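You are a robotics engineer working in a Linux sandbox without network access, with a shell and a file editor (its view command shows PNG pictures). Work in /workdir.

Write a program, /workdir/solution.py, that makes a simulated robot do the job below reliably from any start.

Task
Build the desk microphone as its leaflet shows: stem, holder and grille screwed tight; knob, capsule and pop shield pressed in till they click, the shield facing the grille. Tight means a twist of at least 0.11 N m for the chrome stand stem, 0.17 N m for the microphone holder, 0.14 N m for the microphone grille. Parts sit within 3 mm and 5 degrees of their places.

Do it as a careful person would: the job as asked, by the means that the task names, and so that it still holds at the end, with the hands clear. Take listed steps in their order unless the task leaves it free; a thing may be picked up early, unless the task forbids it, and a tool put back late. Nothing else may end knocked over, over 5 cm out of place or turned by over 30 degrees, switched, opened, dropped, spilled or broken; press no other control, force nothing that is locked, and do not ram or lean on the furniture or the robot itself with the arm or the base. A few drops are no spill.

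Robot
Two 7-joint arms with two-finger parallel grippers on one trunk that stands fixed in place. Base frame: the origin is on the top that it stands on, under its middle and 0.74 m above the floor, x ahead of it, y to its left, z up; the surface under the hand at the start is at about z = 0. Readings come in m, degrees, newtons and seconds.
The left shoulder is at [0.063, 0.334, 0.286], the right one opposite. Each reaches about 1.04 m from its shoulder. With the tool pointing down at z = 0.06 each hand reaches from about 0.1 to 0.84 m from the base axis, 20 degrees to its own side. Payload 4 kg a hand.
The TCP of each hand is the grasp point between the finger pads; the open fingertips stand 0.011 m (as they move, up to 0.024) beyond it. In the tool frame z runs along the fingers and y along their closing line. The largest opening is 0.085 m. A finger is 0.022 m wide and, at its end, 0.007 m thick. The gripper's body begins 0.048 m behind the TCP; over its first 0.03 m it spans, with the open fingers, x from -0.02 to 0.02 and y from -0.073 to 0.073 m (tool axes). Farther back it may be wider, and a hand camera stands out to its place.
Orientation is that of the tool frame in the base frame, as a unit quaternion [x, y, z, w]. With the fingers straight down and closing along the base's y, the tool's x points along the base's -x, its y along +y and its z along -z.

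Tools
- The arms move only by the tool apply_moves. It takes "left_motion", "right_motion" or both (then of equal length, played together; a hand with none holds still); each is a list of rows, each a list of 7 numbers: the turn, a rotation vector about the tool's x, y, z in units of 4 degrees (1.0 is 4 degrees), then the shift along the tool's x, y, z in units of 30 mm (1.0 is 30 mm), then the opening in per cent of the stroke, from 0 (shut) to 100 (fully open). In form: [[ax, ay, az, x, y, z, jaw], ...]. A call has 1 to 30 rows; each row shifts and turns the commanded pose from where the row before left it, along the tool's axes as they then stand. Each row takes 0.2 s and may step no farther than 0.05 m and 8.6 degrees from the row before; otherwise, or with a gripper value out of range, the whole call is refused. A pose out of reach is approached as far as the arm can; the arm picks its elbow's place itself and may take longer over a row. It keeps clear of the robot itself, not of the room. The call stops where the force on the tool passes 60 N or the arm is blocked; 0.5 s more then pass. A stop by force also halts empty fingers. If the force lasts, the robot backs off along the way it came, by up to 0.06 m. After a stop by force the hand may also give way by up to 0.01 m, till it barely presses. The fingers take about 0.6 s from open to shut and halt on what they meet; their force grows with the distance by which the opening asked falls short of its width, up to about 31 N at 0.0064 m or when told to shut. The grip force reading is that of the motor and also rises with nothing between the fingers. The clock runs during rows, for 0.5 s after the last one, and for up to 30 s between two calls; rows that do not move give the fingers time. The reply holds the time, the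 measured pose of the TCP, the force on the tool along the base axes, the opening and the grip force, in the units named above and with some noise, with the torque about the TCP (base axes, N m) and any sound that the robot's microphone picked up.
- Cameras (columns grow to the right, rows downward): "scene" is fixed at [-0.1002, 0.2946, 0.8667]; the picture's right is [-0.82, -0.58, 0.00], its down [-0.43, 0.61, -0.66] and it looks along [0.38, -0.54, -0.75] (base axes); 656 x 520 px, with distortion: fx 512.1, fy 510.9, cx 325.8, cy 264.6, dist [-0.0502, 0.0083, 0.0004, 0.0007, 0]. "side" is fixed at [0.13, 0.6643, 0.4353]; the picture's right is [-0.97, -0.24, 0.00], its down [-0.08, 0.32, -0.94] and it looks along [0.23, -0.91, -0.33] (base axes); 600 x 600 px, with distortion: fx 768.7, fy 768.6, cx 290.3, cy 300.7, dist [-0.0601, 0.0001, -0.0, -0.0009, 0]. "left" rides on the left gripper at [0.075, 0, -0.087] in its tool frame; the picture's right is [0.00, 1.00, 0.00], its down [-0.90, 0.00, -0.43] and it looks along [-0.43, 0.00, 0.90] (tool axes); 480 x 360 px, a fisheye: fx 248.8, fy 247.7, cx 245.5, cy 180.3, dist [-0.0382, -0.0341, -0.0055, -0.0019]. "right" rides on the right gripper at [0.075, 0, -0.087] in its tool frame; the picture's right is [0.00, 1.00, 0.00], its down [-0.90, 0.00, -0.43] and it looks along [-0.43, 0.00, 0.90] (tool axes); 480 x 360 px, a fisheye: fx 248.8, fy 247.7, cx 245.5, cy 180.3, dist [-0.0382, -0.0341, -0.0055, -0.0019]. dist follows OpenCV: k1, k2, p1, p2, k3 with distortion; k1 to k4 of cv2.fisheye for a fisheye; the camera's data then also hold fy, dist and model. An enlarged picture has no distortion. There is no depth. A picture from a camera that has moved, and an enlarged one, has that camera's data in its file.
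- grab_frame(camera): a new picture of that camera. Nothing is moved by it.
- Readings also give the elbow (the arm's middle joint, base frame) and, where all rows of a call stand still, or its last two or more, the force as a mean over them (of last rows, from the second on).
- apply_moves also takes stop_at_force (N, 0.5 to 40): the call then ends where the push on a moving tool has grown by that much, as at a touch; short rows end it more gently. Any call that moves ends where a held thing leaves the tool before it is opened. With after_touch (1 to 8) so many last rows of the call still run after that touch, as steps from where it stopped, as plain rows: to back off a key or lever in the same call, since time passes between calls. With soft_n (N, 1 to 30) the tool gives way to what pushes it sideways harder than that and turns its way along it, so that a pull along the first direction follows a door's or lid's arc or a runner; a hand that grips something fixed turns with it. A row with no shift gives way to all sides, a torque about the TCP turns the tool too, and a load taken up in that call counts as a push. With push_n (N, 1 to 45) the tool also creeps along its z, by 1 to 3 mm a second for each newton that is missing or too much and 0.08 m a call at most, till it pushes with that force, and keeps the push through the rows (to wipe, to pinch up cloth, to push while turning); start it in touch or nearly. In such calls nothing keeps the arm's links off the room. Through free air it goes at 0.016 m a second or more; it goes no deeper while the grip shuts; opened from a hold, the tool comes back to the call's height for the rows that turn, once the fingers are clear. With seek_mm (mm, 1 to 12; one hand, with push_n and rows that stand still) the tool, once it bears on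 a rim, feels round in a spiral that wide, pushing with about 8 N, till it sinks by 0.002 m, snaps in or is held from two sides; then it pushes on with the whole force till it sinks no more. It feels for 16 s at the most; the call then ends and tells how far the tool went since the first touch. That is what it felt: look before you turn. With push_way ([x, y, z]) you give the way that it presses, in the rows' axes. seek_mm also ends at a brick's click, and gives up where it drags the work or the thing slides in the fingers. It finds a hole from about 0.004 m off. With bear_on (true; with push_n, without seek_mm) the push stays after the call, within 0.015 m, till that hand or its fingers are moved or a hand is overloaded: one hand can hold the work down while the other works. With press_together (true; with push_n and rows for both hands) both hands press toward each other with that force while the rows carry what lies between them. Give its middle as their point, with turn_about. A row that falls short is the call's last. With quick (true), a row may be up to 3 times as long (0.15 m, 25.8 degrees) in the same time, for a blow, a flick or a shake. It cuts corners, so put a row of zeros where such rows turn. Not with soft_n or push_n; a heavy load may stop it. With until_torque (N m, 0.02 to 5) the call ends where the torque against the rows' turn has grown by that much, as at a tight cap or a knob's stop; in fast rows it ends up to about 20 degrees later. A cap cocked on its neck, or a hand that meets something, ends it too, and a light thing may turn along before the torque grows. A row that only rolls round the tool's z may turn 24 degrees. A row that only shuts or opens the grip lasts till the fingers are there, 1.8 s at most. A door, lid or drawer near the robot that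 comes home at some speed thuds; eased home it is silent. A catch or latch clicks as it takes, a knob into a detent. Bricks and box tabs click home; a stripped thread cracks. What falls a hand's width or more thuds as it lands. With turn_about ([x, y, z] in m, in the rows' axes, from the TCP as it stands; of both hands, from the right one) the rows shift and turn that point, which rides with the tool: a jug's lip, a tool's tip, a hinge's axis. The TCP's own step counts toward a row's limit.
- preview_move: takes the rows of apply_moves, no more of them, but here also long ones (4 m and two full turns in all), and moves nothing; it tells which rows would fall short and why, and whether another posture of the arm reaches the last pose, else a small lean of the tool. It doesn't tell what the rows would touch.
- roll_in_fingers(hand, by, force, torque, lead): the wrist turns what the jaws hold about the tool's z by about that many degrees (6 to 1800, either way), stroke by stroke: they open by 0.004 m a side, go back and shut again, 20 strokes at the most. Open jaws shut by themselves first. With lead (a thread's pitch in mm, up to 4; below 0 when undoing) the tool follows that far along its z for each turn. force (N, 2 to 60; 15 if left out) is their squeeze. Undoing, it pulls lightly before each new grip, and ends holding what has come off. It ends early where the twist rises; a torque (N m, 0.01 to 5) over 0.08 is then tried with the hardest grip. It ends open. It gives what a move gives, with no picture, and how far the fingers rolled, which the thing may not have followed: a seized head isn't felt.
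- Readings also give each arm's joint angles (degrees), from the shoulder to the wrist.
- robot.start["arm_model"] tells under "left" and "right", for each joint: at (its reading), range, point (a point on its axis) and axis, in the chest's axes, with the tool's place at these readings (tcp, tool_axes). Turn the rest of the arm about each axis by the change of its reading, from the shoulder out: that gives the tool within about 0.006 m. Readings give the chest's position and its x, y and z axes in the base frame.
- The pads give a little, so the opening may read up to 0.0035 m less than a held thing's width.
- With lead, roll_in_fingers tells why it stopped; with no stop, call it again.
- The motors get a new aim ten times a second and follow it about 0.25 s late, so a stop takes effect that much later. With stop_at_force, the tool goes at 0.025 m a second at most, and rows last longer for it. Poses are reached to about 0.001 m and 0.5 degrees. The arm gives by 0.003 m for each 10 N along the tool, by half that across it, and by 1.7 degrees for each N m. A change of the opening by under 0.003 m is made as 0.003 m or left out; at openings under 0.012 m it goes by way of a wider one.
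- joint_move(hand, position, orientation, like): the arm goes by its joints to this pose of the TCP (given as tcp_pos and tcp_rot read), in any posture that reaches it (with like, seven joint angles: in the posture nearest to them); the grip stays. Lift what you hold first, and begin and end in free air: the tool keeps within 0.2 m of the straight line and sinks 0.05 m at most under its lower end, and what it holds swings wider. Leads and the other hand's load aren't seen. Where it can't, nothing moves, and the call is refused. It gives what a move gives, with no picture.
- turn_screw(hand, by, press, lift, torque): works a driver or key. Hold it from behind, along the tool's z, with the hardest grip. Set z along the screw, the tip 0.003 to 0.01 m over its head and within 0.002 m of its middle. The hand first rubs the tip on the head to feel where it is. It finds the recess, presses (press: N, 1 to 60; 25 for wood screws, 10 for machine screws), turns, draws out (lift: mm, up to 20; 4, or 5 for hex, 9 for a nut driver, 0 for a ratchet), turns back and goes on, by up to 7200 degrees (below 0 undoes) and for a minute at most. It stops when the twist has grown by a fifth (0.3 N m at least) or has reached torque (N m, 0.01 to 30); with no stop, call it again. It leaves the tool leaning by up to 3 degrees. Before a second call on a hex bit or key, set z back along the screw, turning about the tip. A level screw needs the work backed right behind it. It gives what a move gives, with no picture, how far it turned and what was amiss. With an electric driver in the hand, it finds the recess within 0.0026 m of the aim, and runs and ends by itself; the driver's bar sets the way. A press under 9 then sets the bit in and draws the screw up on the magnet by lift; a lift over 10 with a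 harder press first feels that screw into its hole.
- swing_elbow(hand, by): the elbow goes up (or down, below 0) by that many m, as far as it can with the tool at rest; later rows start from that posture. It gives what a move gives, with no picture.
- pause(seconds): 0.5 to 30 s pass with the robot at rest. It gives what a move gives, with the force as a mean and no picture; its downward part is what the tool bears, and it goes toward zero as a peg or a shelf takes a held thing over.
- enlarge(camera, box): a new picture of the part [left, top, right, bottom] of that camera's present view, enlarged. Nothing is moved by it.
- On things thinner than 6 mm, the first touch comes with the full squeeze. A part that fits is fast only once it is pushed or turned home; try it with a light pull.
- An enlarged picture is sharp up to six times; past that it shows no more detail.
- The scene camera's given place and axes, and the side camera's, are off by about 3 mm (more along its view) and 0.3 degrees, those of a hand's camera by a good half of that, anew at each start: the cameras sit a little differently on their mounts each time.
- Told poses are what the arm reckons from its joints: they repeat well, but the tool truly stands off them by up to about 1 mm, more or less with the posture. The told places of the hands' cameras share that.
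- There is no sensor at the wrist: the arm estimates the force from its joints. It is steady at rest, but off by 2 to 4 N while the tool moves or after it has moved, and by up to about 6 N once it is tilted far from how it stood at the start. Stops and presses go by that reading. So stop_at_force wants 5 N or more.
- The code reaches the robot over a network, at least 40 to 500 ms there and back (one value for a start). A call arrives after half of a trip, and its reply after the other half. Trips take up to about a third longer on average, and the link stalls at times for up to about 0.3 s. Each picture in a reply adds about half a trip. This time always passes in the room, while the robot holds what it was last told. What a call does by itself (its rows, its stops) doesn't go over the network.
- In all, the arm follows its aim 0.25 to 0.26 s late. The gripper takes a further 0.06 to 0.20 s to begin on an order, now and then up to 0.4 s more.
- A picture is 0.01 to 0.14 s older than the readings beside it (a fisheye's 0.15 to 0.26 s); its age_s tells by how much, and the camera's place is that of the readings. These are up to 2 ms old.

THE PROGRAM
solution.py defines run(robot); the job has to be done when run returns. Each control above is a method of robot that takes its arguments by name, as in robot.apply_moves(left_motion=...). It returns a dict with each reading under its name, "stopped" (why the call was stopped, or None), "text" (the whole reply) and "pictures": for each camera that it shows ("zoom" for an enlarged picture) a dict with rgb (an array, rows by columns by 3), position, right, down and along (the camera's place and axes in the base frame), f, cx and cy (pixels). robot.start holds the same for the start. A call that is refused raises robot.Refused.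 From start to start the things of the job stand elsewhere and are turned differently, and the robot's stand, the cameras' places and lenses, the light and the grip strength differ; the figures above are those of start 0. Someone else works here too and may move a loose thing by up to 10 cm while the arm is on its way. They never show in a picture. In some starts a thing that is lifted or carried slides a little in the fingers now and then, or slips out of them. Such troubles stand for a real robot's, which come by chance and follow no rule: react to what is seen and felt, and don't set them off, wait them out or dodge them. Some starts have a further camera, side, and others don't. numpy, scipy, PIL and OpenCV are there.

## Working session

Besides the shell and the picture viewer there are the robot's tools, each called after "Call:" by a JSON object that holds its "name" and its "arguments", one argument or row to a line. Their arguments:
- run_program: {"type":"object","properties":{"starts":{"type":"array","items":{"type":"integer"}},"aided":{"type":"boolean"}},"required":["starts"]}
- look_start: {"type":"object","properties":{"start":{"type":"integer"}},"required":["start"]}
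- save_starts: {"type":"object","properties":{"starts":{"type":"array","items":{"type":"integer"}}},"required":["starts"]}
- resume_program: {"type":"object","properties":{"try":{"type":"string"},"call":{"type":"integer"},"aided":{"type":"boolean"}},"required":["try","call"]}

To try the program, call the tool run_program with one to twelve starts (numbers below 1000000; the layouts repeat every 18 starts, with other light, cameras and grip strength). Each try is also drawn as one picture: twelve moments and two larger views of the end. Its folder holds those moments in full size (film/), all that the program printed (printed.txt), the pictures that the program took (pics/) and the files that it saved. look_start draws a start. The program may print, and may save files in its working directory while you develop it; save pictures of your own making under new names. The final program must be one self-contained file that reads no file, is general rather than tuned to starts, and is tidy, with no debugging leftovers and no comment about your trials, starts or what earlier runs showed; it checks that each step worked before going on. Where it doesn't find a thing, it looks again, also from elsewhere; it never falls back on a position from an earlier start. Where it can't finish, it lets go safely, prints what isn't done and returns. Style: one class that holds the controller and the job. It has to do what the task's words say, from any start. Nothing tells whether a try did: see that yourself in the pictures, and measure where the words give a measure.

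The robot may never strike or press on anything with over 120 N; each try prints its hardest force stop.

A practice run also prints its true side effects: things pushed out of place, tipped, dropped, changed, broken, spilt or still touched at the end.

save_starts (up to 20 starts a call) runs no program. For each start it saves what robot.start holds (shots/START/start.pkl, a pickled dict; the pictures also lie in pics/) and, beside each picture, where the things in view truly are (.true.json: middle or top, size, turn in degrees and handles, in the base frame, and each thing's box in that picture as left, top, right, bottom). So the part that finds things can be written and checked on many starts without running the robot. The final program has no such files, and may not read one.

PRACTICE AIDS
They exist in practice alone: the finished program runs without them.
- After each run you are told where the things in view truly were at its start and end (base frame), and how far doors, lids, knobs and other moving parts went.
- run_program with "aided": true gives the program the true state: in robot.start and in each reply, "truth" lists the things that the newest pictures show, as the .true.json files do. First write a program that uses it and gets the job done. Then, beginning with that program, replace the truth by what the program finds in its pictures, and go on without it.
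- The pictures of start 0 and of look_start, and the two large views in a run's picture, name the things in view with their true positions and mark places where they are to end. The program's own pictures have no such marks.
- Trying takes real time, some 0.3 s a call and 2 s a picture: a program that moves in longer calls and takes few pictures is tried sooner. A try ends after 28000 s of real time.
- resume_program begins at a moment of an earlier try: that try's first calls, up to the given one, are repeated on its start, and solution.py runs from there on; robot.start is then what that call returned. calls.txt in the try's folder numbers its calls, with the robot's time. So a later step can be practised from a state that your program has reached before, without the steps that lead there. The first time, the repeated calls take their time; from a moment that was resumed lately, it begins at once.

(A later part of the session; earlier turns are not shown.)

```bash
cd /workdir; cat src/d_vision.py src/dd_search.py
```

```text
# ---------------------------------------------------------------- seeing edges

def lens_pixel(lens, local):
    """The pixel of a fisheye picture that shows a point of the camera's frame."""
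    off_axis = np.radians(angle_between(local, UP))
    bent = off_axis * (1 + sum(k * off_axis ** (2 * n + 2) for n, k in enumerate(lens["dist"][:4])))
    return np.array([lens["cx"], lens["cy"]]) + np.array([lens["f"], lens.get("fy", lens["f"])]) * bent * unit(local[:2])


def project(view, points):
    local = (np.asarray(points) - view.place[:3, 3]) @ view.place[:3, :3]
    return view.centre + view.f * local[..., :2] / np.maximum(local[..., 2:], 1e-3)


def rays(view, pixels):
    flat = (np.asarray(pixels, float) - view.centre) / view.f
    return np.concatenate([flat, np.ones_like(flat[..., :1])], -1) @ view.place[:3, :3].T


def on_level(view, pixels, height):
    """Where the pixels' rays meet the level plane at this height."""
    way = rays(view, pixels)
    return view.place[:3, 3] + way * (height - view.place[2, 3]) / np.minimum(way[..., 2:], -1e-3)


def pixel_size(view, point):
    return float((point - view.place[:3, 3]) @ view.place[:3, 2] / view.f)


def softened(view, level):
    """The picture as floats, blurred by about 2 ** level pixels."""
    if level not in view.blurred:
        view.blurred[level] = cv2.GaussianBlur(view.rgb.astype(np.float32), (0, 0), 0.8 * 2 ** level)
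    return view.blurred[level]


def sample(image, pixels):
    pixels = pixels.astype(np.float32)
    flat = pixels.reshape(len(pixels), -1, 2)
    values = cv2.remap(image, flat, None, cv2.INTER_LINEAR, borderMode=cv2.BORDER_REPLICATE)
    return values.reshape(pixels.shape[:-1] + (-1,))


def shadow(view, hulls):
    """The pixels that convex things with these corners cover."""
    mask = np.zeros(view.rgb.shape[:2], np.uint8)
    for corners in hulls:
        if ((corners - view.place[:3, 3]) @ view.place[:3, 2]).max() > 0.02:
            pixels = project(view, corners) - view.centre
            pixels = view.centre + pixels / np.maximum(np.abs(pixels).max(1, keepdims=True) / 8000, 1)
            cv2.fillConvexPoly(mask, cv2.convexHull(pixels.astype(np.int32)), 1)
    return mask


def hand_mask(view):
    """The pixels that the camera's own gripper covers, with what it carries."""
    if view.covered is None:
        half, tip = view.opening / 2, fingertip(view.opening)
        blocks = [[(x, y, z) for x in (-0.021, 0.021) for y in (-0.045, 0.045) for z in (-0.06, -0.046)]]
        for side in (-1, 1):
            blocks.append([(x, side * (half + y), z) for x in (-0.0118, 0.0118) for y in (-0.0006, 0.0078)
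                           for z in (tip + 0.001, tip - 0.04)])
            blocks.append([(x, side * (half + y), z) for x in (-0.008, 0.008) for y in (0.005, 0.015)
                           for z in (tip - 0.004, tip - 0.04)])
            blocks.append([(x, side * y, z) for x in (-0.021, 0.021) for y, z in (
                (half + 0.001, tip - 0.038), (half + 0.032, tip - 0.038), (0.075, -0.06), (0.012, -0.06))])
        view.covered = shadow(view, [transform(view.tool, block) for block in blocks + view.carried])
    return view.covered


def in_sight(view, pixels):
    size = np.array(view.rgb.shape[1::-1])
    inside = ((pixels > 2) & (pixels < size - 3)).all(-1)
    index = np.clip(pixels, 0, size - 1).astype(int)
    return inside & (hand_mask(view)[index[..., 1], index[..., 0]] == 0)


def lathe_outline(shape, eye, spacing):
    """Points and tangents on the rims and flanks of a solid of revolution that an eye can see."""
    counts = np.maximum(2 * np.pi * shape.rims[:, 0] / spacing, 10).astype(int)
    angles = np.concatenate([(np.arange(n) + 0.5) * 2 * np.pi / n for n in counts])
    rims = np.repeat(shape.rims, counts, 0)
    outward, upward = eye[0] * np.cos(angles) + eye[1] * np.sin(angles) - rims[:, 0], eye[2] - rims[:, 1]
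    turns_away = (rims[:, 3] * outward > rims[:, 2] * upward) != (rims[:, 5] * outward > rims[:, 4] * upward)
    shown = turns_away | ((rims[:, 2:4] * rims[:, 4:]).sum(1) < np.cos(np.radians(25)))
    angles, radii, heights = angles[shown], rims[shown, 0], rims[shown, 1]
    slopes = np.zeros((len(angles), 2))

    starts, ways = shape.profile, np.roll(shape.profile, -1, 0) - shape.profile
    flank = (ways[:, 1] > 1e-6) & (starts[:, 0] + ways[:, 0] > 0)
    starts, ways = starts[flank], ways[flank]
    grazing = (starts[:, 0] + ways[:, 0] / ways[:, 1] * (eye[2] - starts[:, 1])) / max(np.hypot(*eye[:2]), 1e-9)
    counts = np.where(np.abs(grazing) < 1, np.round(np.linalg.norm(ways, axis=1) / spacing), 0).astype(int)
    shares = np.concatenate([(np.arange(n) + 0.5) / max(n, 1) for n in counts] + [[]])
    along = np.repeat(starts, counts, 0) + shares[:, None] * np.repeat(ways, counts, 0)
    spread = np.repeat(np.arccos(np.clip(grazing, -1, 1)), counts)
    facing = np.arctan2(eye[1], eye[0])
    round_rim = np.arange(len(angles) + 2 * len(spread)) < len(angles)
    angles = np.concatenate([angles, facing + spread, facing - spread])
    radii, heights = np.concatenate([radii, along[:, 0], along[:, 0]]), np.concatenate([heights, along[:, 1], along[:, 1]])
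    slopes = np.vstack([slopes, np.repeat(ways, counts, 0), np.repeat(ways, counts, 0)])

    cos, sin = np.cos(angles), np.sin(angles)
    points = np.column_stack([radii * cos, radii * sin, heights])
    tangents = np.column_stack([slopes[:, 0] * cos - round_rim * sin, slopes[:, 0] * sin + round_rim * cos, slopes[:, 1]])
    steps = np.hypot(2 * shape.radius, shape.height) * np.linspace(0.1, 1, 28)[:, None] ** 2
    trail = points[:, None] + unit(eye - points)[:, None] * steps
    rows = np.clip(trail[..., 2] / 1e-4, -1, len(shape.solid) - 1).astype(int)
    columns = np.minimum(np.hypot(trail[..., 0], trail[..., 1]) / 1e-4, shape.solid.shape[1] - 1).astype(int)
    seen = ~shape.solid[rows, columns].any(1)
    return points[seen], unit(tangents[seen])


def mirrored_horizon(shape, eye, up, spacing):
    """Points where the polished stretches of a solid of revolution show the eye the edge of the table."""
    points = [np.zeros((0, 3))]
    for radius, foot, top in shape.mirrors:
        heights = np.arange(foot + spacing / 2, top, spacing)
        lean = (eye[2] - heights) * up[2] / max(np.hypot(*eye[:2]) * np.hypot(*up[:2]), 1e-9)
        heights, spread = heights[np.abs(lean) < 0.8], np.arccos(lean[np.abs(lean) < 0.8]) / 2
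        halfway = np.radians(azimuth(unit(eye[:2]) + unit(up[:2])))
        points += [np.column_stack([radius * np.cos(angles), radius * np.sin(angles), heights])
                   for angles in (halfway + spread, halfway - spread)]
    return np.vstack(points)


def outline(model, place, view, spacing):
    """The model's visible edges: points in the base frame, their pixels and the edges' normals there."""
    points, tangents = [], []
    for shape, offset in model.lathes:
        frame_of = place @ offset
        eye = (view.place[:3, 3] - frame_of[:3, 3]) @ frame_of[:3, :3]
        edges, ways = lathe_outline(shape, eye, spacing)
        horizon = mirrored_horizon(shape, eye, frame_of[2, :3], spacing)
        points.append(transform(frame_of, np.vstack([edges, horizon])))
        tangents.append(np.vstack([ways, np.tile(UP, (len(horizon), 1))]) @ frame_of[:3, :3].T)
    for start, end in model.lines:
        start, end = transform(place, [start, end])
        count = int(np.linalg.norm(end - start) / spacing) + 1
        points.append(np.linspace(start, end, count + 2)[1:-1])
        tangents.append(np.tile(unit(end - start), (count, 1)))
    points, tangents = np.vstack(points), np.vstack(tangents)
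    pixels = project(view, points)
    along = project(view, points + 1e-4 * tangents) - pixels
    length = np.linalg.norm(along, axis=1) * pixel_size(view, place[:3, 3]) / 1e-4
    keep = in_sight(view, pixels) & (length > 0.3)
    return points[keep], pixels[keep], unit(along[keep])[:, ::-1] * [1, -1]


def edge_profiles(view, pixels, normals, step, reach):
    """How clearly a crisp edge, faint or strong, runs along each point at -reach to reach steps along its normal."""
    image = softened(view, int(np.clip(np.round(np.log2(step)), 0, 4)))
    across = np.arange(-reach - 2.5, reach + 3)[:, None, None] * step * normals[:, None, None, :]
    along = np.array([-2, -1, 0, 1, 2])[:, None] * 1.4 * step * (normals[:, ::-1] * [1, -1])[:, None, None, :]
    colours = sample(image, pixels[:, None, None, :] + across + along)
    mean = colours.mean(2)
    contrast = np.linalg.norm(np.diff(mean, axis=1), axis=2)
    ragged = np.linalg.norm(np.diff(colours - mean[:, :, None], axis=1), axis=3).mean(2)
    ridge = np.maximum(contrast[:, 2:-2] - (contrast[:, :-4] + contrast[:, 4:]) / 2, 0)
    floor = 0.006 * (mean.mean((1, 2))[:, None] + 20) + 0.7 * ragged[:, 2:-2]
    crest = np.maximum(np.maximum(ridge, np.roll(ridge, 1, 1)), np.roll(ridge, -1, 1))
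    return ridge / (crest + 1e-6) * crest ** 2 / (crest ** 2 + floor ** 2)


def edge_equations(model, place, views, step_size, reach, spacing):
    """Edge profiles, and how each edge moves, in steps, with the model's pose and with the camera's mount."""
    profiles, moves = [np.zeros((0, 2 * reach + 1))], [np.zeros((0, 12))]
    middle = transform(place, model.middle)
    for view in views:
        points, pixels, normals = outline(model, place, view, spacing)
        if len(points):
            step = max(step_size / pixel_size(view, middle), 0.7)
            local = (points - view.place[:3, 3]) @ view.place[:3, :3]
            slope = np.column_stack([normals, -(normals * local[:, :2]).sum(1) / local[:, 2]]) * view.f / local[:, 2:] / step
            pull = slope @ view.place[:3, :3].T
            profiles.append(edge_profiles(view, pixels, normals, step, reach))
            moves.append(np.hstack([pull, np.cross(points - middle, pull), -slope, -np.cross(local, slope)]))
    return np.vstack(profiles), np.vstack(moves)


def best_change(profiles, moves, spread, centre):
    """The change, of about this spread round the centre, that lays the most edge points on edges."""
    random = np.random.default_rng(0)
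    profiles = np.pad(cv2.GaussianBlur(profiles, (5, 1), 0.8), ((0, 0), (1, 1)), constant_values=profiles.mean())
    rows, last = np.arange(len(profiles)) * profiles.shape[1], profiles.shape[1] - 1
    changes = np.vstack([np.zeros(len(spread)), centre + random.normal(size=(1200, len(spread))) * spread])
    for scale in (0.4, 0.25, 0.15, 0.08, 0.04, 0):
        columns = np.clip(changes @ moves.T + last / 2 + 0.5, 0, last).astype(int)
        scores = profiles.ravel()[rows + columns].mean(1) - 0.004 * (((changes - centre) / spread) ** 2).sum(1)
        best = changes[np.argsort(-scores)[:12 + int(60 * scale)]]
        noise = random.normal(size=(700, len(spread))) * (random.random((700, len(spread))) < 0.6)
        changes = np.vstack([best, best[np.arange(700) % len(best)] + scale * noise * spread])
    return best[0]


def fit(model, place, views, spread, axes=np.eye(3), mount_spread=None, coarsest=0.0004):
    """Pulls a model onto the edges in the pictures.

    The spread is how far each shift and turn (in radians) about the given axes may be off. With a mount_spread
    the camera's mount is corrected as well, in the views themselves.
    """
    if not views:
        return place
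    finest = max(0.00018, 0.7 * min(pixel_size(view, transform(place, model.middle)) for view in views))
    spread, total = np.array([*spread, *(mount_spread or [1e-8] * 6)]), np.zeros(12)
    for step_size, reach in zip([*np.geomspace(max(coarsest, finest), finest, 3), finest], (14, 14, 4, 3)):
        profiles, moves = edge_equations(model, place, views, step_size, reach, max(model.size / 22, 0.001))
        if len(profiles) < 12:
            break
        moves[:, :3], moves[:, 3:6] = moves[:, :3] @ axes, moves[:, 3:6] @ axes
        change = best_change(profiles, moves, spread, -total) if reach > 4 else np.zeros(12)
        offsets = np.arange(-reach, reach + 1)
        for _ in range(4):
            likely = profiles ** 2 * np.exp(-0.5 * ((offsets - (moves @ change)[:, None]) / 1.3) ** 2)
            mass = likely.sum(1) + 1e-12
            weight = mass / (mass + 0.3)
            change = np.linalg.solve(moves.T @ (moves * weight[:, None]) + np.diag(4 / spread ** 2),
                                     moves.T @ (weight * (likely @ offsets) / mass) - 4 * total / spread ** 2)
        total += change
        middle = transform(place, model.middle)
        place = pose(middle + axes @ change[:3], Rotation.from_rotvec(axes @ change[3:6]).as_matrix()) @ shifted(place, -middle)
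        if mount_spread:
            for view in views:
                view.place, view.covered = view.place @ twist_pose(change[6:]), None
    return place


def evidence(model, place, views, step_size=0.00025):
    """The share of the model's edges that the pictures show where it has them, beyond mere chance."""
    profiles = edge_equations(model, place, views, step_size, 7, max(model.size / 30, 0.001))[0]
    if len(profiles) < 12:
        return 0.0
    chance = cv2.dilate(profiles, np.ones((1, 2)))[:, [1, 2, 3, -3, -2, -1]].mean()
    return float(max(np.maximum(profiles[:, 7], 0.9 * profiles[:, [6, 8]].max(1)).mean() - 0.7 * chance, 0))


# ---------------------------------------------------------------- finding things

WORK_MIDDLE, WORK_HALF_SIZE = np.array([[0.33, -0.03], [0.36, 0.65]])
STANDING, LOOSE = (0.002, 0.002, 0.0005, 0.001, 0.001, 0.02), (0.002, 0.002, 0.0012, 0.05, 0.05, 0.05)


def band(values, low, high, softness):
    return np.clip(np.minimum(values - low, high - values) / softness + 0.5, 0, 1)


def tint(view, colour):
    """How much each pixel looks like a surface of this colour, from 0 to 1."""
    hue, saturation, value = cv2.split(cv2.cvtColor(softened(view, 0) / 255, cv2.COLOR_RGB2HSV))
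    plain = band(saturation, -1, 0.19, 0.08)
    if colour == "metal":
        grey = cv2.GaussianBlur(view.rgb.min(2).astype(np.float32), (0, 0), 0.6)
        contrast = np.abs(grey - cv2.GaussianBlur(grey, (0, 0), 2.5)) / (cv2.GaussianBlur(grey, (0, 0), 5) + 20)
        return band(cv2.GaussianBlur(contrast * plain, (0, 0), 3), 0.04, 9, 0.06)
    return {"orange": band(hue, 8, 28, 4) * band(saturation, 0.53, 2, 0.1),
            "gold": band(hue, 39.5, 62, 4) * band(saturation, 0.27, 2, 0.1),
            "teal": band(hue, 160, 198, 8) * band(saturation, 0.22, 2, 0.1),
            "blue": band(hue, 200, 230, 6) * band(saturation, 0.33, 2, 0.1),
            "black": plain * band(value, -1, 0.5, 0.4), "grey": plain,
            "unwooden": band(saturation, -1, 0.23, 0.08)}[colour].astype(np.float32)


def patch(view, point, cell, half):
    """The picture round a point, redrawn with pixels that are as wide as a cell there."""
    scale = pixel_size(view, point) / cell
    warp = np.column_stack([scale * np.eye(2), half - scale * project(view, point)])
    smooth = cv2.GaussianBlur(view.rgb, (0, 0), 0.4 / scale) if scale < 0.8 else view.rgb
    size = (2 * half + 1,) * 2
    return SimpleNamespace(rgb=cv2.warpAffine(smooth, warp, size, borderMode=cv2.BORDER_REPLICATE), f=view.f * scale,
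                           centre=warp @ [*view.centre, 1], place=view.place, blurred={},
                           covered=cv2.warpAffine(hand_mask(view), warp, size, flags=cv2.INTER_NEAREST, borderValue=1))


def edge_maps(view):
    """For eight directions, how clearly an edge that faces that way passes each pixel."""
    image = softened(view, 0)
    brightness = cv2.GaussianBlur(image.mean(2), (0, 0), 3) + 20
    right, down = (cv2.Sobel(image, cv2.CV_32F, dx, 1 - dx) / 8 for dx in (1, 0))
    contrast = [np.linalg.norm(right * c + down * s, axis=2) / brightness for c, s, _ in map(heading, np.arange(8) * 22.5)]
    maps = []
    for k in range(8):
        clear = np.maximum(contrast[k] - 1.5 * contrast[k - 4], 0).astype(np.float32)
        clear = cv2.GaussianBlur(clear / (clear + 0.06), (0, 0), 0.7)
        maps.append(1.5 * (clear - 0.5 * cv2.GaussianBlur(clear, (0, 0), 4)))
    return np.array(maps)


def matches(model, places, views, span):
    """Each pose slid level by up to a span to where it best explains the pictures, with a score; the best first."""
    cell = min(max(model.size / 32, 0.0006), 0.002)
    reach = int(span / cell)
    shifts = cell * np.stack(np.meshgrid(*[np.arange(-reach, reach + 1)] * 2, [0]), -1).reshape(-1, 3)
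    point = np.mean([transform(place, model.middle) for place in places], 0)
    scores = np.zeros((len(places), len(shifts)))
    for view in views:
        small = patch(view, point, cell, int((1.25 * model.size + span) / cell) + 12)
        maps = np.concatenate([edge_maps(small), tint(small, model.colour)[None]]) * (small.covered == 0)
        margin = reach + 4
        windows = sliding_window_view(np.pad(maps, ((0, 0), (margin, margin), (margin, margin))).astype(np.float32),
                                      (2 * margin + 1,) * 2, (1, 2))
        small.covered = np.zeros_like(small.covered)
        for place, total in zip(places, scores):
            _, pixels, normals = outline(model, place, small, 3 * cell)
            ways = np.round(np.arctan2(normals[:, 1], normals[:, 0]) * 8 / np.pi).astype(int) % 8
            pixels = np.round(pixels).astype(int)
            inside = np.clip(np.round(project(small, transform(place, model.inside))), 0, len(small.rgb) - 1).astype(int)
            found = windows[ways, pixels[:, 1], pixels[:, 0]].sum(0) / max(len(ways), 10)
            found *= 0.3 + 0.7 * np.sqrt(windows[8, inside[:, 1], inside[:, 0]].mean(0))
            middle = transform(place, model.middle)
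            moved = project(small, middle + shifts) - project(small, middle) + margin
            total += sample(found.astype(np.float32), moved.reshape(2 * reach + 1, -1, 2)).ravel() / len(views)
    ranked = np.argsort(-scores.max(1))
    return [(scores[k].max(), shifted(places[k], shifts[scores[k].argmax()])) for k in ranked]


def likeness(model, place, views):
    """How well a thing at this pose explains the pictures, by its edges and its colour, from 0 to 1."""
    colours, middle = [], transform(place, model.middle)
    for view in views:
        small = patch(view, middle, 0.0007, int(model.size / 0.0007) + 12)
        pixels = project(small, transform(place, model.inside))
        colours += list(sample(tint(small, model.colour), pixels)[in_sight(small, pixels), 0])
    if len(colours) < 5:
        return 0.0
    step = max(0.00025, 0.8 * min(pixel_size(view, middle) for view in views))
    return evidence(model, place, views, step) * min(0.25 + 1.5 * np.mean(colours), 1)


def hidden(eye, points, obstacles):
    """Which points an obstacle hides from the eye."""
    trail = points[:, None] + unit(eye - points)[:, None] * np.arange(0, 0.34, 0.004)[:, None]
    trail = np.where(trail[..., 2:] < eye[2], trail, points[:, None])
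    return clearance(trail, 0.0, obstacles) < 0


def sightings(model, views, height, known):
    """Points at this height where the pictures show a blot of a thing's colour and size; the clearest first."""
    found = []
    for view in views:
        width = 0.4 * model.size / pixel_size(view, on_level(view, view.centre, height))
        shrink = max(int(width / 3), 1)
        taken = hand_mask(view) | shadow(view, [solid.corners for solid in known + view.robot])
        shown = cv2.blur(tint(view, model.colour) * (cv2.dilate(taken, np.ones((15, 15))) == 0), (shrink, shrink))
        shown = shown[shrink // 2::shrink, shrink // 2::shrink]
        blots = cv2.GaussianBlur(shown, (0, 0), width / shrink) - 0.7 * cv2.GaussianBlur(shown, (0, 0), 3 * width / shrink)
        rows, columns = np.nonzero((blots == cv2.dilate(blots, np.ones((7, 7)))) & (blots > 0.03))
        found += zip(blots[rows, columns], on_level(view, np.column_stack([columns, rows]) * shrink + shrink // 2, height))
    points = []
    for _, point in sorted(found, key=score, reverse=True):
        if (np.abs(point[:2] - WORK_MIDDLE) < WORK_HALF_SIZE).all() and all(
                np.linalg.norm(point - other) > 0.5 * model.size + 0.008 for other in points):
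            points.append(point)
    return points


def facing(views, point, obstacles=(), most=3):
    """Of the pictures that show the point, a few from different places."""
    def off_centre(view):
        return np.linalg.norm(project(view, point) - np.array(view.rgb.shape[1::-1]) / 2)

    chosen = []
    for view in sorted(views, key=off_centre):
        if (in_sight(view, project(view, point[None]))[0] and not hidden(view.place[:3, 3], point[None], obstacles)[0]
                and all(gap(view.place, other.place)[0] > 0.02 for other in chosen)):
            chosen.append(view)
    return chosen[:most]


def attitudes(name):
    """The ways that a part may rest: on its foot, on its head, on its side, or leaning on an edge."""
    tilts = [(0, 1), (180, 1), (90, 40)]
    tilts += {"ring": [(20, 10), (160, 10)], "stem": [(75, 30), (105, 30)]}.get(name, [])
    return [frame(np.cos(np.radians(tilt)) * UP + np.sin(np.radians(tilt)) * heading(way), UP + 0.01 * heading(0))
            for tilt, count in tilts for way in np.arange(count) * 360 / count]


def best_match(model, places, views, span, spread, known=()):
    """The likeness and pose of the best fit that comes from sliding these poses, of those clear of known solids."""
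    tried, best = [], (0.0, None)
    for _, place in matches(model, places, views, span)[:30]:
        if clearance(transform(place, model.inside)[None], 0.0, known)[0] > -0.004 and all(
                gap(place, other)[1] > 12 or abs(place[2, 3] - other[2, 3]) > 0.006 for other in tried):
            tried.append(place)
            place = fit(model, place, views, spread, coarsest=min(model.size / 90, 0.001))
            best = max(best, (likeness(model, place, views), place), key=score)
        if len(tried) == 4:
            break
    return best


def end_for_end(model, place):
    return place @ pose(model.middle, turn((1, 0, 0), 180)) @ pose(-model.middle)


def polished(model, seen, place, views):
    """The best likeness and pose that fitting anew from all round a pose gives, also with the thing end for end."""
    for _ in range(3):
        flipped = end_for_end(model, place)
        starts = [shifted(start, distance * way) for way in CIRCLE[::2]
                  for start, distance in ((place, 0.005), (flipped, 0.004), (flipped, 0.009))]
        starts += [shifted(place, distance * unit(view.place[:3, 3] - place[:3, 3]))
                   for view in views for distance in (-0.012, -0.006, 0.006, 0.012)]
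        fits = [fit(model, start, views, LOOSE) for start in starts]
        scores = [likeness(model, option, views) for option in fits]
        if max(scores) < seen + 0.01:
            break
        seen, place = max(scores), fits[int(np.argmax(scores))]
    return seen, place


def find_base(views, known):
    model, best = MODELS["base"], (0.0, None)
    for point in sightings(model, views, BOARD_TOP + BASE_TOP, known)[:4]:
        shown = facing(views, point)
        seen, place = best_match(model, [pose([*point[:2], BOARD_TOP])], shown, 0.05, STANDING) if shown else best
        if seen > best[0]:
            turned = [place @ pose(rotation=turn(UP, way)) for way in range(0, 360, 3)]
            details = SimpleNamespace(**{**vars(model), "lathes": model.lathes[2:]})
            place = max(turned, key=lambda option: evidence(details, option, shown, 0.0008))
            best = seen, fit(model, place, shown, STANDING)
    return best


def find_leaflet(views):
    """The leaflet's pose, from the front edge and the ends of the broad sheet of paper on the top."""
    xs, ys = np.meshgrid(np.arange(0.3, 0.7, 0.004), np.arange(-0.6, 0.5, 0.004), indexing="ij")
    grid, paper, seen = np.stack([xs, ys, 0 * xs], -1), 0 * xs, 0 * xs + 1e-9
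    for view in views:
        pixels = project(view, grid)
        paper += in_sight(view, pixels) * sample(tint(view, "unwooden"), pixels)[..., 0]
        seen += in_sight(view, pixels)
    behind = cv2.blur((paper / seen).astype(np.float32), (1, 7))
    step = np.roll(behind, -4, 0) - np.roll(behind, 4, 0)
    step[:4] = step[-4:] = 0
    row, column = np.unravel_index(cv2.blur(step, (105, 1), borderType=cv2.BORDER_CONSTANT).argmax(), xs.shape)
    shown = [view for view in views if in_sight(view, project(view, grid[row, max(column - 50, 0):column + 50])).sum() > 25]
    places = [pose(grid[row, column], turn(UP, way)) for way in np.arange(-12, 12.1, 1)]
    return best_match(MODELS["leaflet"], places, shown, 0.04, STANDING) if shown else (0.0, None)


def find_cloth(views):
    """Points on the top that lie under cloth."""
    grid = np.stack(np.meshgrid(np.arange(0, 0.7, 0.02), np.arange(-0.7, 0.7, 0.02), [0.005]), -1).reshape(-1, 3)
    cloth, seen = np.zeros((2, len(grid)))
    for view in views:
        pixels = project(view, grid)
        cloth += in_sight(view, pixels) * sample(cv2.blur(tint(view, "blue"), (15, 15)), pixels)[:, 0]
        seen += in_sight(view, pixels)
    return grid[cloth > 0.7 * np.maximum(seen, 1)]
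```

```bash
cd /workdir; cat src/de_grips.py src/e_control.py
```

```text
# ---------------------------------------------------------------- grips

# For each part: the width that the pads close on, the stretch of its height that they may take, and how high
# over its foot the fingertips stand when it is held from above to be fitted.
GRIPS = {name: SimpleNamespace(width=width / 1000, low=low / 1000, high=high / 1000, tips=tips / 1000)
         for name, (width, low, high, tips) in dict(
             knob=(22, 0, 16, 3), stem=(18, 22, 55, 30), holder=(51, 13, 46, 22), body=(42, 20, 85, 60),
             ring=(56, 0, 11, 2.5), capsule=(24.5, 12, 26, 11.5), grille=(41, 12, 38, 15), shield=(6, 0, 0, 212)).items()}
FINGER_ROOM, HOVER = 0.012, 0.07


def grips_from_above(name):
    """Tool poses in a part's frame that hold it along its axis, and their costs."""
    grip = GRIPS[name]
    ways = (90, 270) if name == "shield" else range(0, 360, 15)
    rises = np.repeat([0, 0.002, 0.004], len(ways))
    return np.array([pose((grip.tips + rise + fingertip(grip.width)) * UP, pointing_down(way))
                     for rise, way in zip(rises, cycle(ways))]), 300 * rises


def standing_way(grip, tilt):
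    """Which way is up in a part's frame when it is set down from a grip, with its axis at this tilt."""
    return np.cos(np.radians(tilt)) * UP - np.sin(np.radians(tilt)) * unit(grip[:3, 2] * [1, 1, 0])


def overhang(name, grips, spheres, tilt):
    """How far the hand comes under the lowest point of a part that it sets down at this tilt, for grips alike in turn."""
    up = standing_way(grips[0], tilt)
    lowest = ((carried_by(grips, spheres) - MODELS[name].middle) @ up - spheres[:, 3]).min(1)
    return -lowest - depth_below(name, frame(up).T)


def all_round(place, grips, costs):
    """These grips, alike in turn, at each spin about the part's axis in which the hand comes from above."""
    found, found_costs = [grips[:0]], [costs[:0]]
    for way in range(0, 360, 15) if len(grips) else ():
        spun = pose(rotation=turn(UP, way)) @ grips
        pointing = place[:3, :3] @ spun[0, :3, :3]
        slant, roll = angle_between(pointing[:, 2], -UP), abs(angle_between(pointing[:, 1], UP) - 90)
        if slant < 66 and roll < 33:
            found.append(spun)
            found_costs.append(costs + (slant / 50) ** 4 + roll / 15)
    return np.concatenate(found), np.concatenate(found_costs)


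def leaning_grips(name, place, tilt):
    """Tool poses in a part's frame that can take it as it rests and set it down at this tilt, and their costs."""
    grip, shape, along = GRIPS[name], SHAPES[name], np.arange(-0.03, 0.03, 0.001)
    spheres = hand_spheres(grip.width, grip.width + FINGER_ROOM)
    drop = 0.003 if tilt == 90 or name in ("knob", "ring") else -0.0015
    heights = np.arange(grip.low - 0.01, grip.high + 0.01, max(0.0015, (grip.high - grip.low) / 12))
    asides, heights = (a.reshape(-1, 1) for a in np.meshgrid(np.arange(-0.009, 0.01, 0.0015), heights))
    found = []
    for lean in (lean for lean in range(-165, 181, 15) if abs(abs(lean) - tilt) <= 60):
        cos, sin, _ = heading(lean)
        x, z, level = asides * cos + along * sin, asides * sin - along * cos, heights + along
        touched = (np.abs(x) < 0.009) & (z < 0.009) & (z > -0.026)
        holding = touched & (level > grip.low) & (level < grip.high)
        contact = 0.001 * holding.sum(1)
        sound = contact >= min(0.009, 0.4 * (grip.high - grip.low))
        if shape.radius > grip.width / 2 + 0.0004:
            sound &= ~(touched & (level < grip.low)).any(1)
        rotation = pointing_down(0) @ turn((0, 1, 0), lean)
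        offsets = asides * [cos, 0, sin] + (fingertip(grip.width) - 0.011) * UP
        tools = np.array([pose(spot, rotation) for spot in heights * UP - offsets @ rotation.T])
        under = overhang(name, tools, spheres, tilt)
        sound &= (under < drop) & (clearance(carried_by(tools, PALM), PALM[:, 3], solids(name, pose())) > 0.004)
        cost = (100 * np.maximum(0.02 - contact, 0) + 200 * np.maximum(0.004 + under, 0) + 30 * np.abs(asides[:, 0])
                + 30 * np.abs((level * holding).sum(1) / np.maximum(holding.sum(1), 1) - shape.height / 2)
                + ((abs(lean) - tilt) / 50) ** 4)
        found.append(all_round(place, tools[sound], cost[sound]))
    return [np.concatenate(column) for column in zip(*found)]


def grips_by_the_ends(name, place):
    """Tool poses in the frame of a lying part that hold it between its foot and its top, and their costs."""
    height = SHAPES[name].height
    asides, depths = (a.ravel() for a in np.meshgrid([-0.004, -0.002, 0, 0.002, 0.004], [0.004, 0.006, 0.008]))
    tools = np.array([pose((depth - fingertip(height), aside, height / 2), frame((1, 0, 0), (0, 1, 0)))
                      for aside, depth in zip(asides, depths)])
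    return all_round(place, tools, 150 * (np.abs(asides) + 0.008 - depths))


def grip_choices(name, place):
    """Sets of grips to try in turn: the tilt to set the part down at, the width held, the tool poses and their costs.

    A tilt of None stands for the grip from above with which the part is fitted.
    """
    width, tilt = GRIPS[name].width, angle_between(place[:3, 2], UP)
    if tilt < 35:
        yield None, width, *grips_from_above(name)
    if name != "shield":
        for goal in (0, 90, 180):
            yield goal, width, *leaning_grips(name, place, goal)
        if 60 < tilt < 120 and SHAPES[name].height < FULL_OPENING - FINGER_ROOM:
            yield 90, SHAPES[name].height, *grips_by_the_ends(name, place)


def squeezed(name, place, by_the_ends):
    """A part's pose in the tool frame once the pads have centred it and set it square to them."""
    middle, axis = middle_of(name, place) * [1, 0, 1], place[:3, 2] * ([0, 1, 0] if by_the_ends else [1, 0, 1])
    rotation = frame(axis, place[:3, 0])
    return pose(middle - rotation @ MODELS[name].middle, rotation)


def way_out(tool):
    """The way up that keeps a thing midway between the pads."""
    closing = tool[..., :3, 1]
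    return unit(UP - closing * closing[..., 2:])


def backed_off(tools, distance):
    tools = np.array(tools)
    tools[..., :3, 3] += distance * way_out(tools)
    return tools


# ---------------------------------------------------------------- the robot and its job

TALLEST_THING = 0.28
CERTAIN, SURE, LIKELY = 0.4, 0.25, 0.17


def require(condition, otherwise):
    if not condition:
        raise RuntimeError(otherwise)


class MicrophoneBuilder:
    """Drives both arms and their cameras, and does the job with them."""

    def __init__(self, robot):
        self.robot = robot
        self.state = dict(robot.start)
        chest = pose(self.state["chest position"], frame(self.state["chest axes"][2], self.state["chest axes"][0]))
        self.arms = {hand: arm_chain(self.state["arm_model"][hand], chest) for hand in HANDS}
        self.lenses = {hand: robot.start["pictures"][hand] for hand in HANDS}
        self.mount_error = {hand: np.eye(4) for hand in HANDS}
        self.aim = {hand: self.tool(hand) for hand in HANDS}
        self.jaws = {hand: FULL_OPENING for hand in HANDS}
        self.load = {hand: None for hand in HANDS}
        self.things, self.clutter, self.fitted = {}, [], []
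        self.settled, self.heard = True, ""

    # ------------------------------------------------------------ readings and plain moves

    def call(self, control, **arguments):
        reply = getattr(self.robot, control)(**arguments)
        self.state.update(reply)
        self.heard += " ".join(line for line in reply["text"].splitlines() if line.startswith("heard"))
        if control not in ("enlarge", "preview_move"):
            self.settled = control == "pause"
        return reply

    def tool(self, hand):
        return pose(self.state[hand + "_tcp_pos"], Rotation.from_quat(self.state[hand + "_tcp_rot"]).as_matrix())

    def joints(self, hand):
        return np.array(self.state[hand + "_joint angles"], float)

    def width(self, hand):
        return self.state[hand + "_gripper_width"]

    def settle(self):
        if not self.settled:
            self.call("pause", seconds=0.5)

    def row(self, hand, swing=(0, 0, 0), shift=(0, 0, 0)):
        opening = float(np.clip(100 * self.jaws[hand] / FULL_OPENING, 0, 100))
        return [float(a) / 4 for a in swing] + [float(s) / 0.03 for s in shift] + [opening]

    def rows_to(self, hand, target, speed):
        start = self.aim[hand]
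        distance, angle = gap(start, target)
        swing = np.degrees(Rotation.from_matrix(start[:3, :3].T @ target[:3, :3]).as_rotvec())
        count = int(np.ceil(max(distance / (0.2 * speed), angle / 8, 1)))
        step = (target[:3, 3] - start[:3, 3]) / count
        return [self.row(hand, swing / count, step @ blend(start, target, k / count)[:3, :3]) for k in range(count)]

    def line(self, hand, target, speed=0.18, **options):
        """Moves the tool in a straight line; tells whether it got there without a stop."""
        rows = self.rows_to(hand, target, speed)
        start = self.aim[hand]
        for first in range(0, len(rows), 30):
            if self.call("apply_moves", **{hand + "_motion": rows[first:first + 30]}, **options)["stopped"]:
                way = target[:3, 3] - start[:3, 3]
                share = (self.tool(hand)[:3, 3] - start[:3, 3]) @ way / max(way @ way, 1e-12)
                self.aim[hand] = blend(start, target, np.clip(share, 0, 1)) if way @ way > 1e-6 else self.tool(hand)
                return False
        distance, angle = gap(self.tool(hand), target)
        arrived = distance < 0.008 and angle < 3
        self.aim[hand] = target if arrived else self.tool(hand)
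        return arrived

    def trim(self, hand, target, tolerance=0.0004):
        """Takes out what the arm falls short of a pose that it was sent to."""
        for _ in range(3):
            self.settle()
            error = target[:3, 3] - self.tool(hand)[:3, 3]
            if not tolerance < np.linalg.norm(error) < 0.004:
                break
            self.line(hand, shifted(self.aim[hand], 0.8 * error))

    def set_jaws(self, hand, opening):
        self.jaws[hand] = opening
        self.call("apply_moves", **{hand + "_motion": [self.row(hand)]})

    # ------------------------------------------------------------ planned moves

    def robot_solids(self, hand, alone=False):
        """The robot's stand, and unless this hand is taken to be alone, the other arm."""
        found = [cylinder((0, 0, 0), (0, 0, 0.075), 0.052), box(pose(), (-0.12, -0.032, 0.07), (0.072, 0.032, 0.11)),
                 cylinder((0, 0, 0.1), (-0.27, 0, 1.1), 0.03)]
        for side, arm in self.arms.items():
            found.append(cylinder(arm.point[0] * [1, 1, 0], arm.point[0] * [1, 1, 0] + 0.34 * UP, 0.052))
            if side != hand and not alone:
                points = forward(arm, self.joints(side)[None])[1][0]
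                found += [cylinder(points[1], points[3] + 0.05 * unit(points[3] - points[1]), 0.065),
                          cylinder(points[3], points[5] + 0.05 * unit(points[5] - points[3]), 0.06),
                          box(self.tool(side), (-0.06, -0.075, -0.36), (0.105, 0.075, -0.03)),
                          box(self.tool(side), (-0.012, -0.057, -0.03), (0.012, 0.057, 0.024))]
        return found

    def known(self, *ignore):
        return [solid for name, place in self.things.items() if name not in ignore for solid in solids(name, place)]

    def obstacles(self, hand, *ignore, alone=False):
        """Everything that this hand has to keep clear of."""
        top = box(pose(), (-1, -2, -1), (2, 2, 0 if "leaflet" in self.things else TALLEST_THING))
        return [top] + self.robot_solids(hand, alone) + self.known(*ignore) + self.clutter

    def envelope(self, hand, *openings):
        """Spheres in the tool frame round the hand and what it carries."""
        spheres = hand_spheres(*(openings or [self.width(hand)]))
        if self.load[hand]:
            spheres = np.vstack([spheres, part_spheres(self.load[hand].name, self.load[hand].place)])
        return spheres

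    def room(self, hand, joints, spheres, obstacles):
        """The least room round the hand and round the limbs, for rows of joint angles."""
        tools, points, _ = forward(self.arms[hand], joints)
        centres = carried_by(tools, spheres)
        limbs, radii = limb_spheres(points)
        own = np.linalg.norm(centres[:, :len(PALM), None] - limbs[:, None, :4], axis=-1)
        own = (own - spheres[:len(PALM), 3, None] - radii[:4]).min((1, 2))
        return clearance(centres, spheres[:, 3], obstacles), np.minimum(clearance(limbs, radii, obstacles), own)

    def raised(self, hand, joints, heights):
        """The postures that these lead to when the tool goes straight up to the heights, and which are sound."""
        arm = self.arms[hand]
        targets = forward(arm, joints)[0]
        rise = np.maximum(heights - targets[:, 2, 3], 0)
        sound = np.ones(len(joints), bool)
        stages = int(np.ceil(rise.max() / 0.05))
        for _ in range(stages):
            targets[:, 2, 3] += rise / stages
            before = joints
            joints, reached = solve_joints(arm, targets, joints, 5)
            sound &= reached & (np.abs(joints - before).max(1) < 30) & np.isfinite(strain(arm, joints))
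        return joints, sound

    def best_postures(self, hand, tools, alone=False):
        """For each tool pose the least awkward posture that keeps the limbs clear, and its cost."""
        arm = self.arms[hand]
        joints, reached = postures(arm, tools)
        cost = np.where(reached, strain(arm, joints), np.inf)
        cost += 0.004 * np.abs(joints - self.joints(hand)).max(-1)
        usable = np.isfinite(cost)
        if usable.any():
            limbs = self.room(hand, joints[usable], PALM, self.obstacles(hand, alone=alone))[1]
            cost[usable] += np.where(limbs > 0.015, np.clip(0.05 - limbs, 0, None) * 30, np.inf)
        best = cost.argmin(1)
        return joints[np.arange(len(tools)), best], cost[np.arange(len(tools)), best]

    def route(self, hand, start, goal):
        """Postures to pass between two: straight up, over by the joints with room to spare, and straight down."""
        obstacles, spheres = self.obstacles(hand), self.envelope(hand)
        ends = np.array([start, goal])
        options = [list(ends)]
        lowest = forward(self.arms[hand], ends)[0][:, 2, 3].min()
        for height in [h for h in (0.1, 0.14, 0.19, 0.25, 0.32, 0.4, 0.48) if h > lowest + 0.02]:
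            tops, sound = self.raised(hand, ends, height)
            if sound.any():
                options.append(list(np.where(sound[:, None], tops, options[-1])))
        for first, last in options[::-1][:3]:
            for fold in ([0, -15, 0, 0, 0, 0, 0], [0, -25, 0, 15, 0, 0, 0], [0, -10, 0, -15, 0, 0, 0],
                         [0, 10, 0, -35, 0, 0, 0]):
                options.append([first, (first + last) / 2 + fold, last])
            options.append([first, np.array([first[0], 5, 0, 85, 0, 90, first[6]]),
                            np.array([last[0], 5, 0, 85, 0, 90, last[6]]), last])
        at_hand, at_limbs = self.room(hand, ends, spheres, obstacles)
        least_climb, least_limbs = min(0.004, at_hand.min() - 0.002), min(0.012, at_limbs.min() - 0.003)
        for least_hand in (0.025, 0.012):
            for corners in options:
                at_hand, at_limbs = self.room(hand, between(corners), spheres, obstacles)
                if at_hand.min() > least_hand and at_limbs.min() > least_limbs and all(
                        self.room(hand, between(climb), spheres, obstacles)[0].min() > least_climb
                        for climb in ([start, corners[0]], [corners[-1], goal])):
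                    return corners
        return None

    def swing_to(self, hand, goal):
        """Goes by the joints, in hops short enough for the tool to stay near the straight line."""
        arm, start = self.arms[hand], self.joints(hand)
        for hops in range(1, 11):
            path = forward(arm, np.linspace(start, goal, 10 * hops + 1))[0][:, :3, 3]
            pieces = [path[10 * k:10 * k + 11] for k in range(hops)]
            bulge = max(np.linalg.norm(piece - np.linspace(piece[0], piece[-1], 11), axis=1).max() for piece in pieces)
            sag = max(piece[[0, -1], 2].min() - piece[:, 2].min() for piece in pieces)
            if bulge < (0.012 if self.load[hand] else 0.1) and sag < 0.03:
                break
        return all(self.hop(hand, joints) for joints in np.linspace(start, goal, hops + 1)[1:])

    def hop(self, hand, joints, halvings=3):
        target = forward(self.arms[hand], joints[None])[0][0]
        try:
            stopped = self.call("joint_move", hand=hand, position=target[:3, 3].tolist(), like=joints.tolist(),
                                orientation=Rotation.from_matrix(target[:3, :3]).as_quat().tolist())["stopped"]
        except self.robot.Refused:
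            return halvings > 0 and all(self.hop(hand, end, halvings - 1) for end in ((self.joints(hand) + joints) / 2, joints))
        self.aim[hand] = self.tool(hand) if stopped else target
        return not stopped

    def travel(self, hand, target, joints):
        """Takes the tool to a pose in the given posture, over everything in the way."""
        corners = self.route(hand, self.joints(hand), joints)
        if corners is None:
            return False
        rise = forward(self.arms[hand], np.array([self.joints(hand), corners[0]]))[0][:, 2, 3]
        if rise[1] - rise[0] > 0.003 and not self.line(hand, shifted(self.aim[hand], (rise[1] - rise[0]) * UP)):
            return False
        if not all(self.swing_to(hand, corner) for corner in corners[1:]):
            return False
        return np.allclose(self.aim[hand], target, atol=2e-4) or self.line(hand, target)

    def reach(self, hand, tools, costs=0.0, margin=0.02):
        """Takes the tool to the cheapest of these poses that it can get to; tells which, or None."""
        tools, spheres = np.array(tools), self.envelope(hand)
        free = np.flatnonzero(clearance(carried_by(tools, spheres), spheres[:, 3], self.obstacles(hand)) > margin)
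        if len(free):
            joints, cost = self.best_postures(hand, tools[free])
            cost += np.broadcast_to(costs, len(tools))[free]
            for k in np.argsort(cost)[:8]:
                if np.isfinite(cost[k]) and self.travel(hand, tools[free[k]], joints[k]):
                    return free[k]
        return None

    def park(self, hand):
        """Puts a hand out to its own side, where it is in nobody's way."""
        side = np.sign(self.arms[hand].point[0, 1])
        if self.tool(hand)[1, 3] * side < 0.58 or self.tool(hand)[2, 3] < 0.35:
            places = [pose((0.2, side * 0.66, 0.4), pointing_down(way)) for way in range(0, 360, 30)]
            require(self.reach(hand, places) is not None, f"the {hand} arm finds no way to its side")

    def use(self, hand):
        self.park(HANDS[hand == "left"])

    def roll(self, hand, wrist):
        """Turns the last joint alone to this angle, if there is room for it."""
        goal = np.array([*self.joints(hand)[:6], wrist])
        room = self.room(hand, between([self.joints(hand), goal]), self.envelope(hand), self.obstacles(hand))
        return min(room[0].min(), room[1].min()) > 0.012 and self.swing_to(hand, goal)

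    # ------------------------------------------------------------ pictures

    def camera(self, hand):
        return self.tool(hand) @ CAMERA_MOUNT @ self.mount_error[hand]

    def shoot(self, hand, point, radius):
        """An enlarged picture of the ball round a point, or None if the camera does not face it."""
        self.settle()
        lens, load = self.lenses[hand], self.load[hand]
        local = transform(inverse(self.camera(hand)), point)
        if angle_between(local, UP) > 55:
            return None
        centre = lens_pixel(lens, local)
        half = max(lens["f"] * np.arctan(radius / np.linalg.norm(local)), 36)
        size = np.array(lens["rgb"].shape[1::-1])
        low, high = np.clip(centre - half, 0, size), np.clip(centre + half, 0, size)
        if (high - low).min() < 20:
            return None
        picture = self.call("enlarge", camera=hand, box=[int(v) for v in (*low, *high)])["pictures"]["zoom"]
        told = pose(picture["position"], frame(picture["along"], picture["right"]))
        return SimpleNamespace(rgb=picture["rgb"], f=picture["f"], centre=np.array([picture["cx"], picture["cy"]]),
                               told=told, place=told @ self.mount_error[hand], tool=told @ inverse(CAMERA_MOUNT),
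                               opening=self.width(hand), robot=self.robot_solids(hand), blurred={}, covered=None,
                               carried=[solid.corners for solid in solids(load.name, load.place)] if load else [])
```

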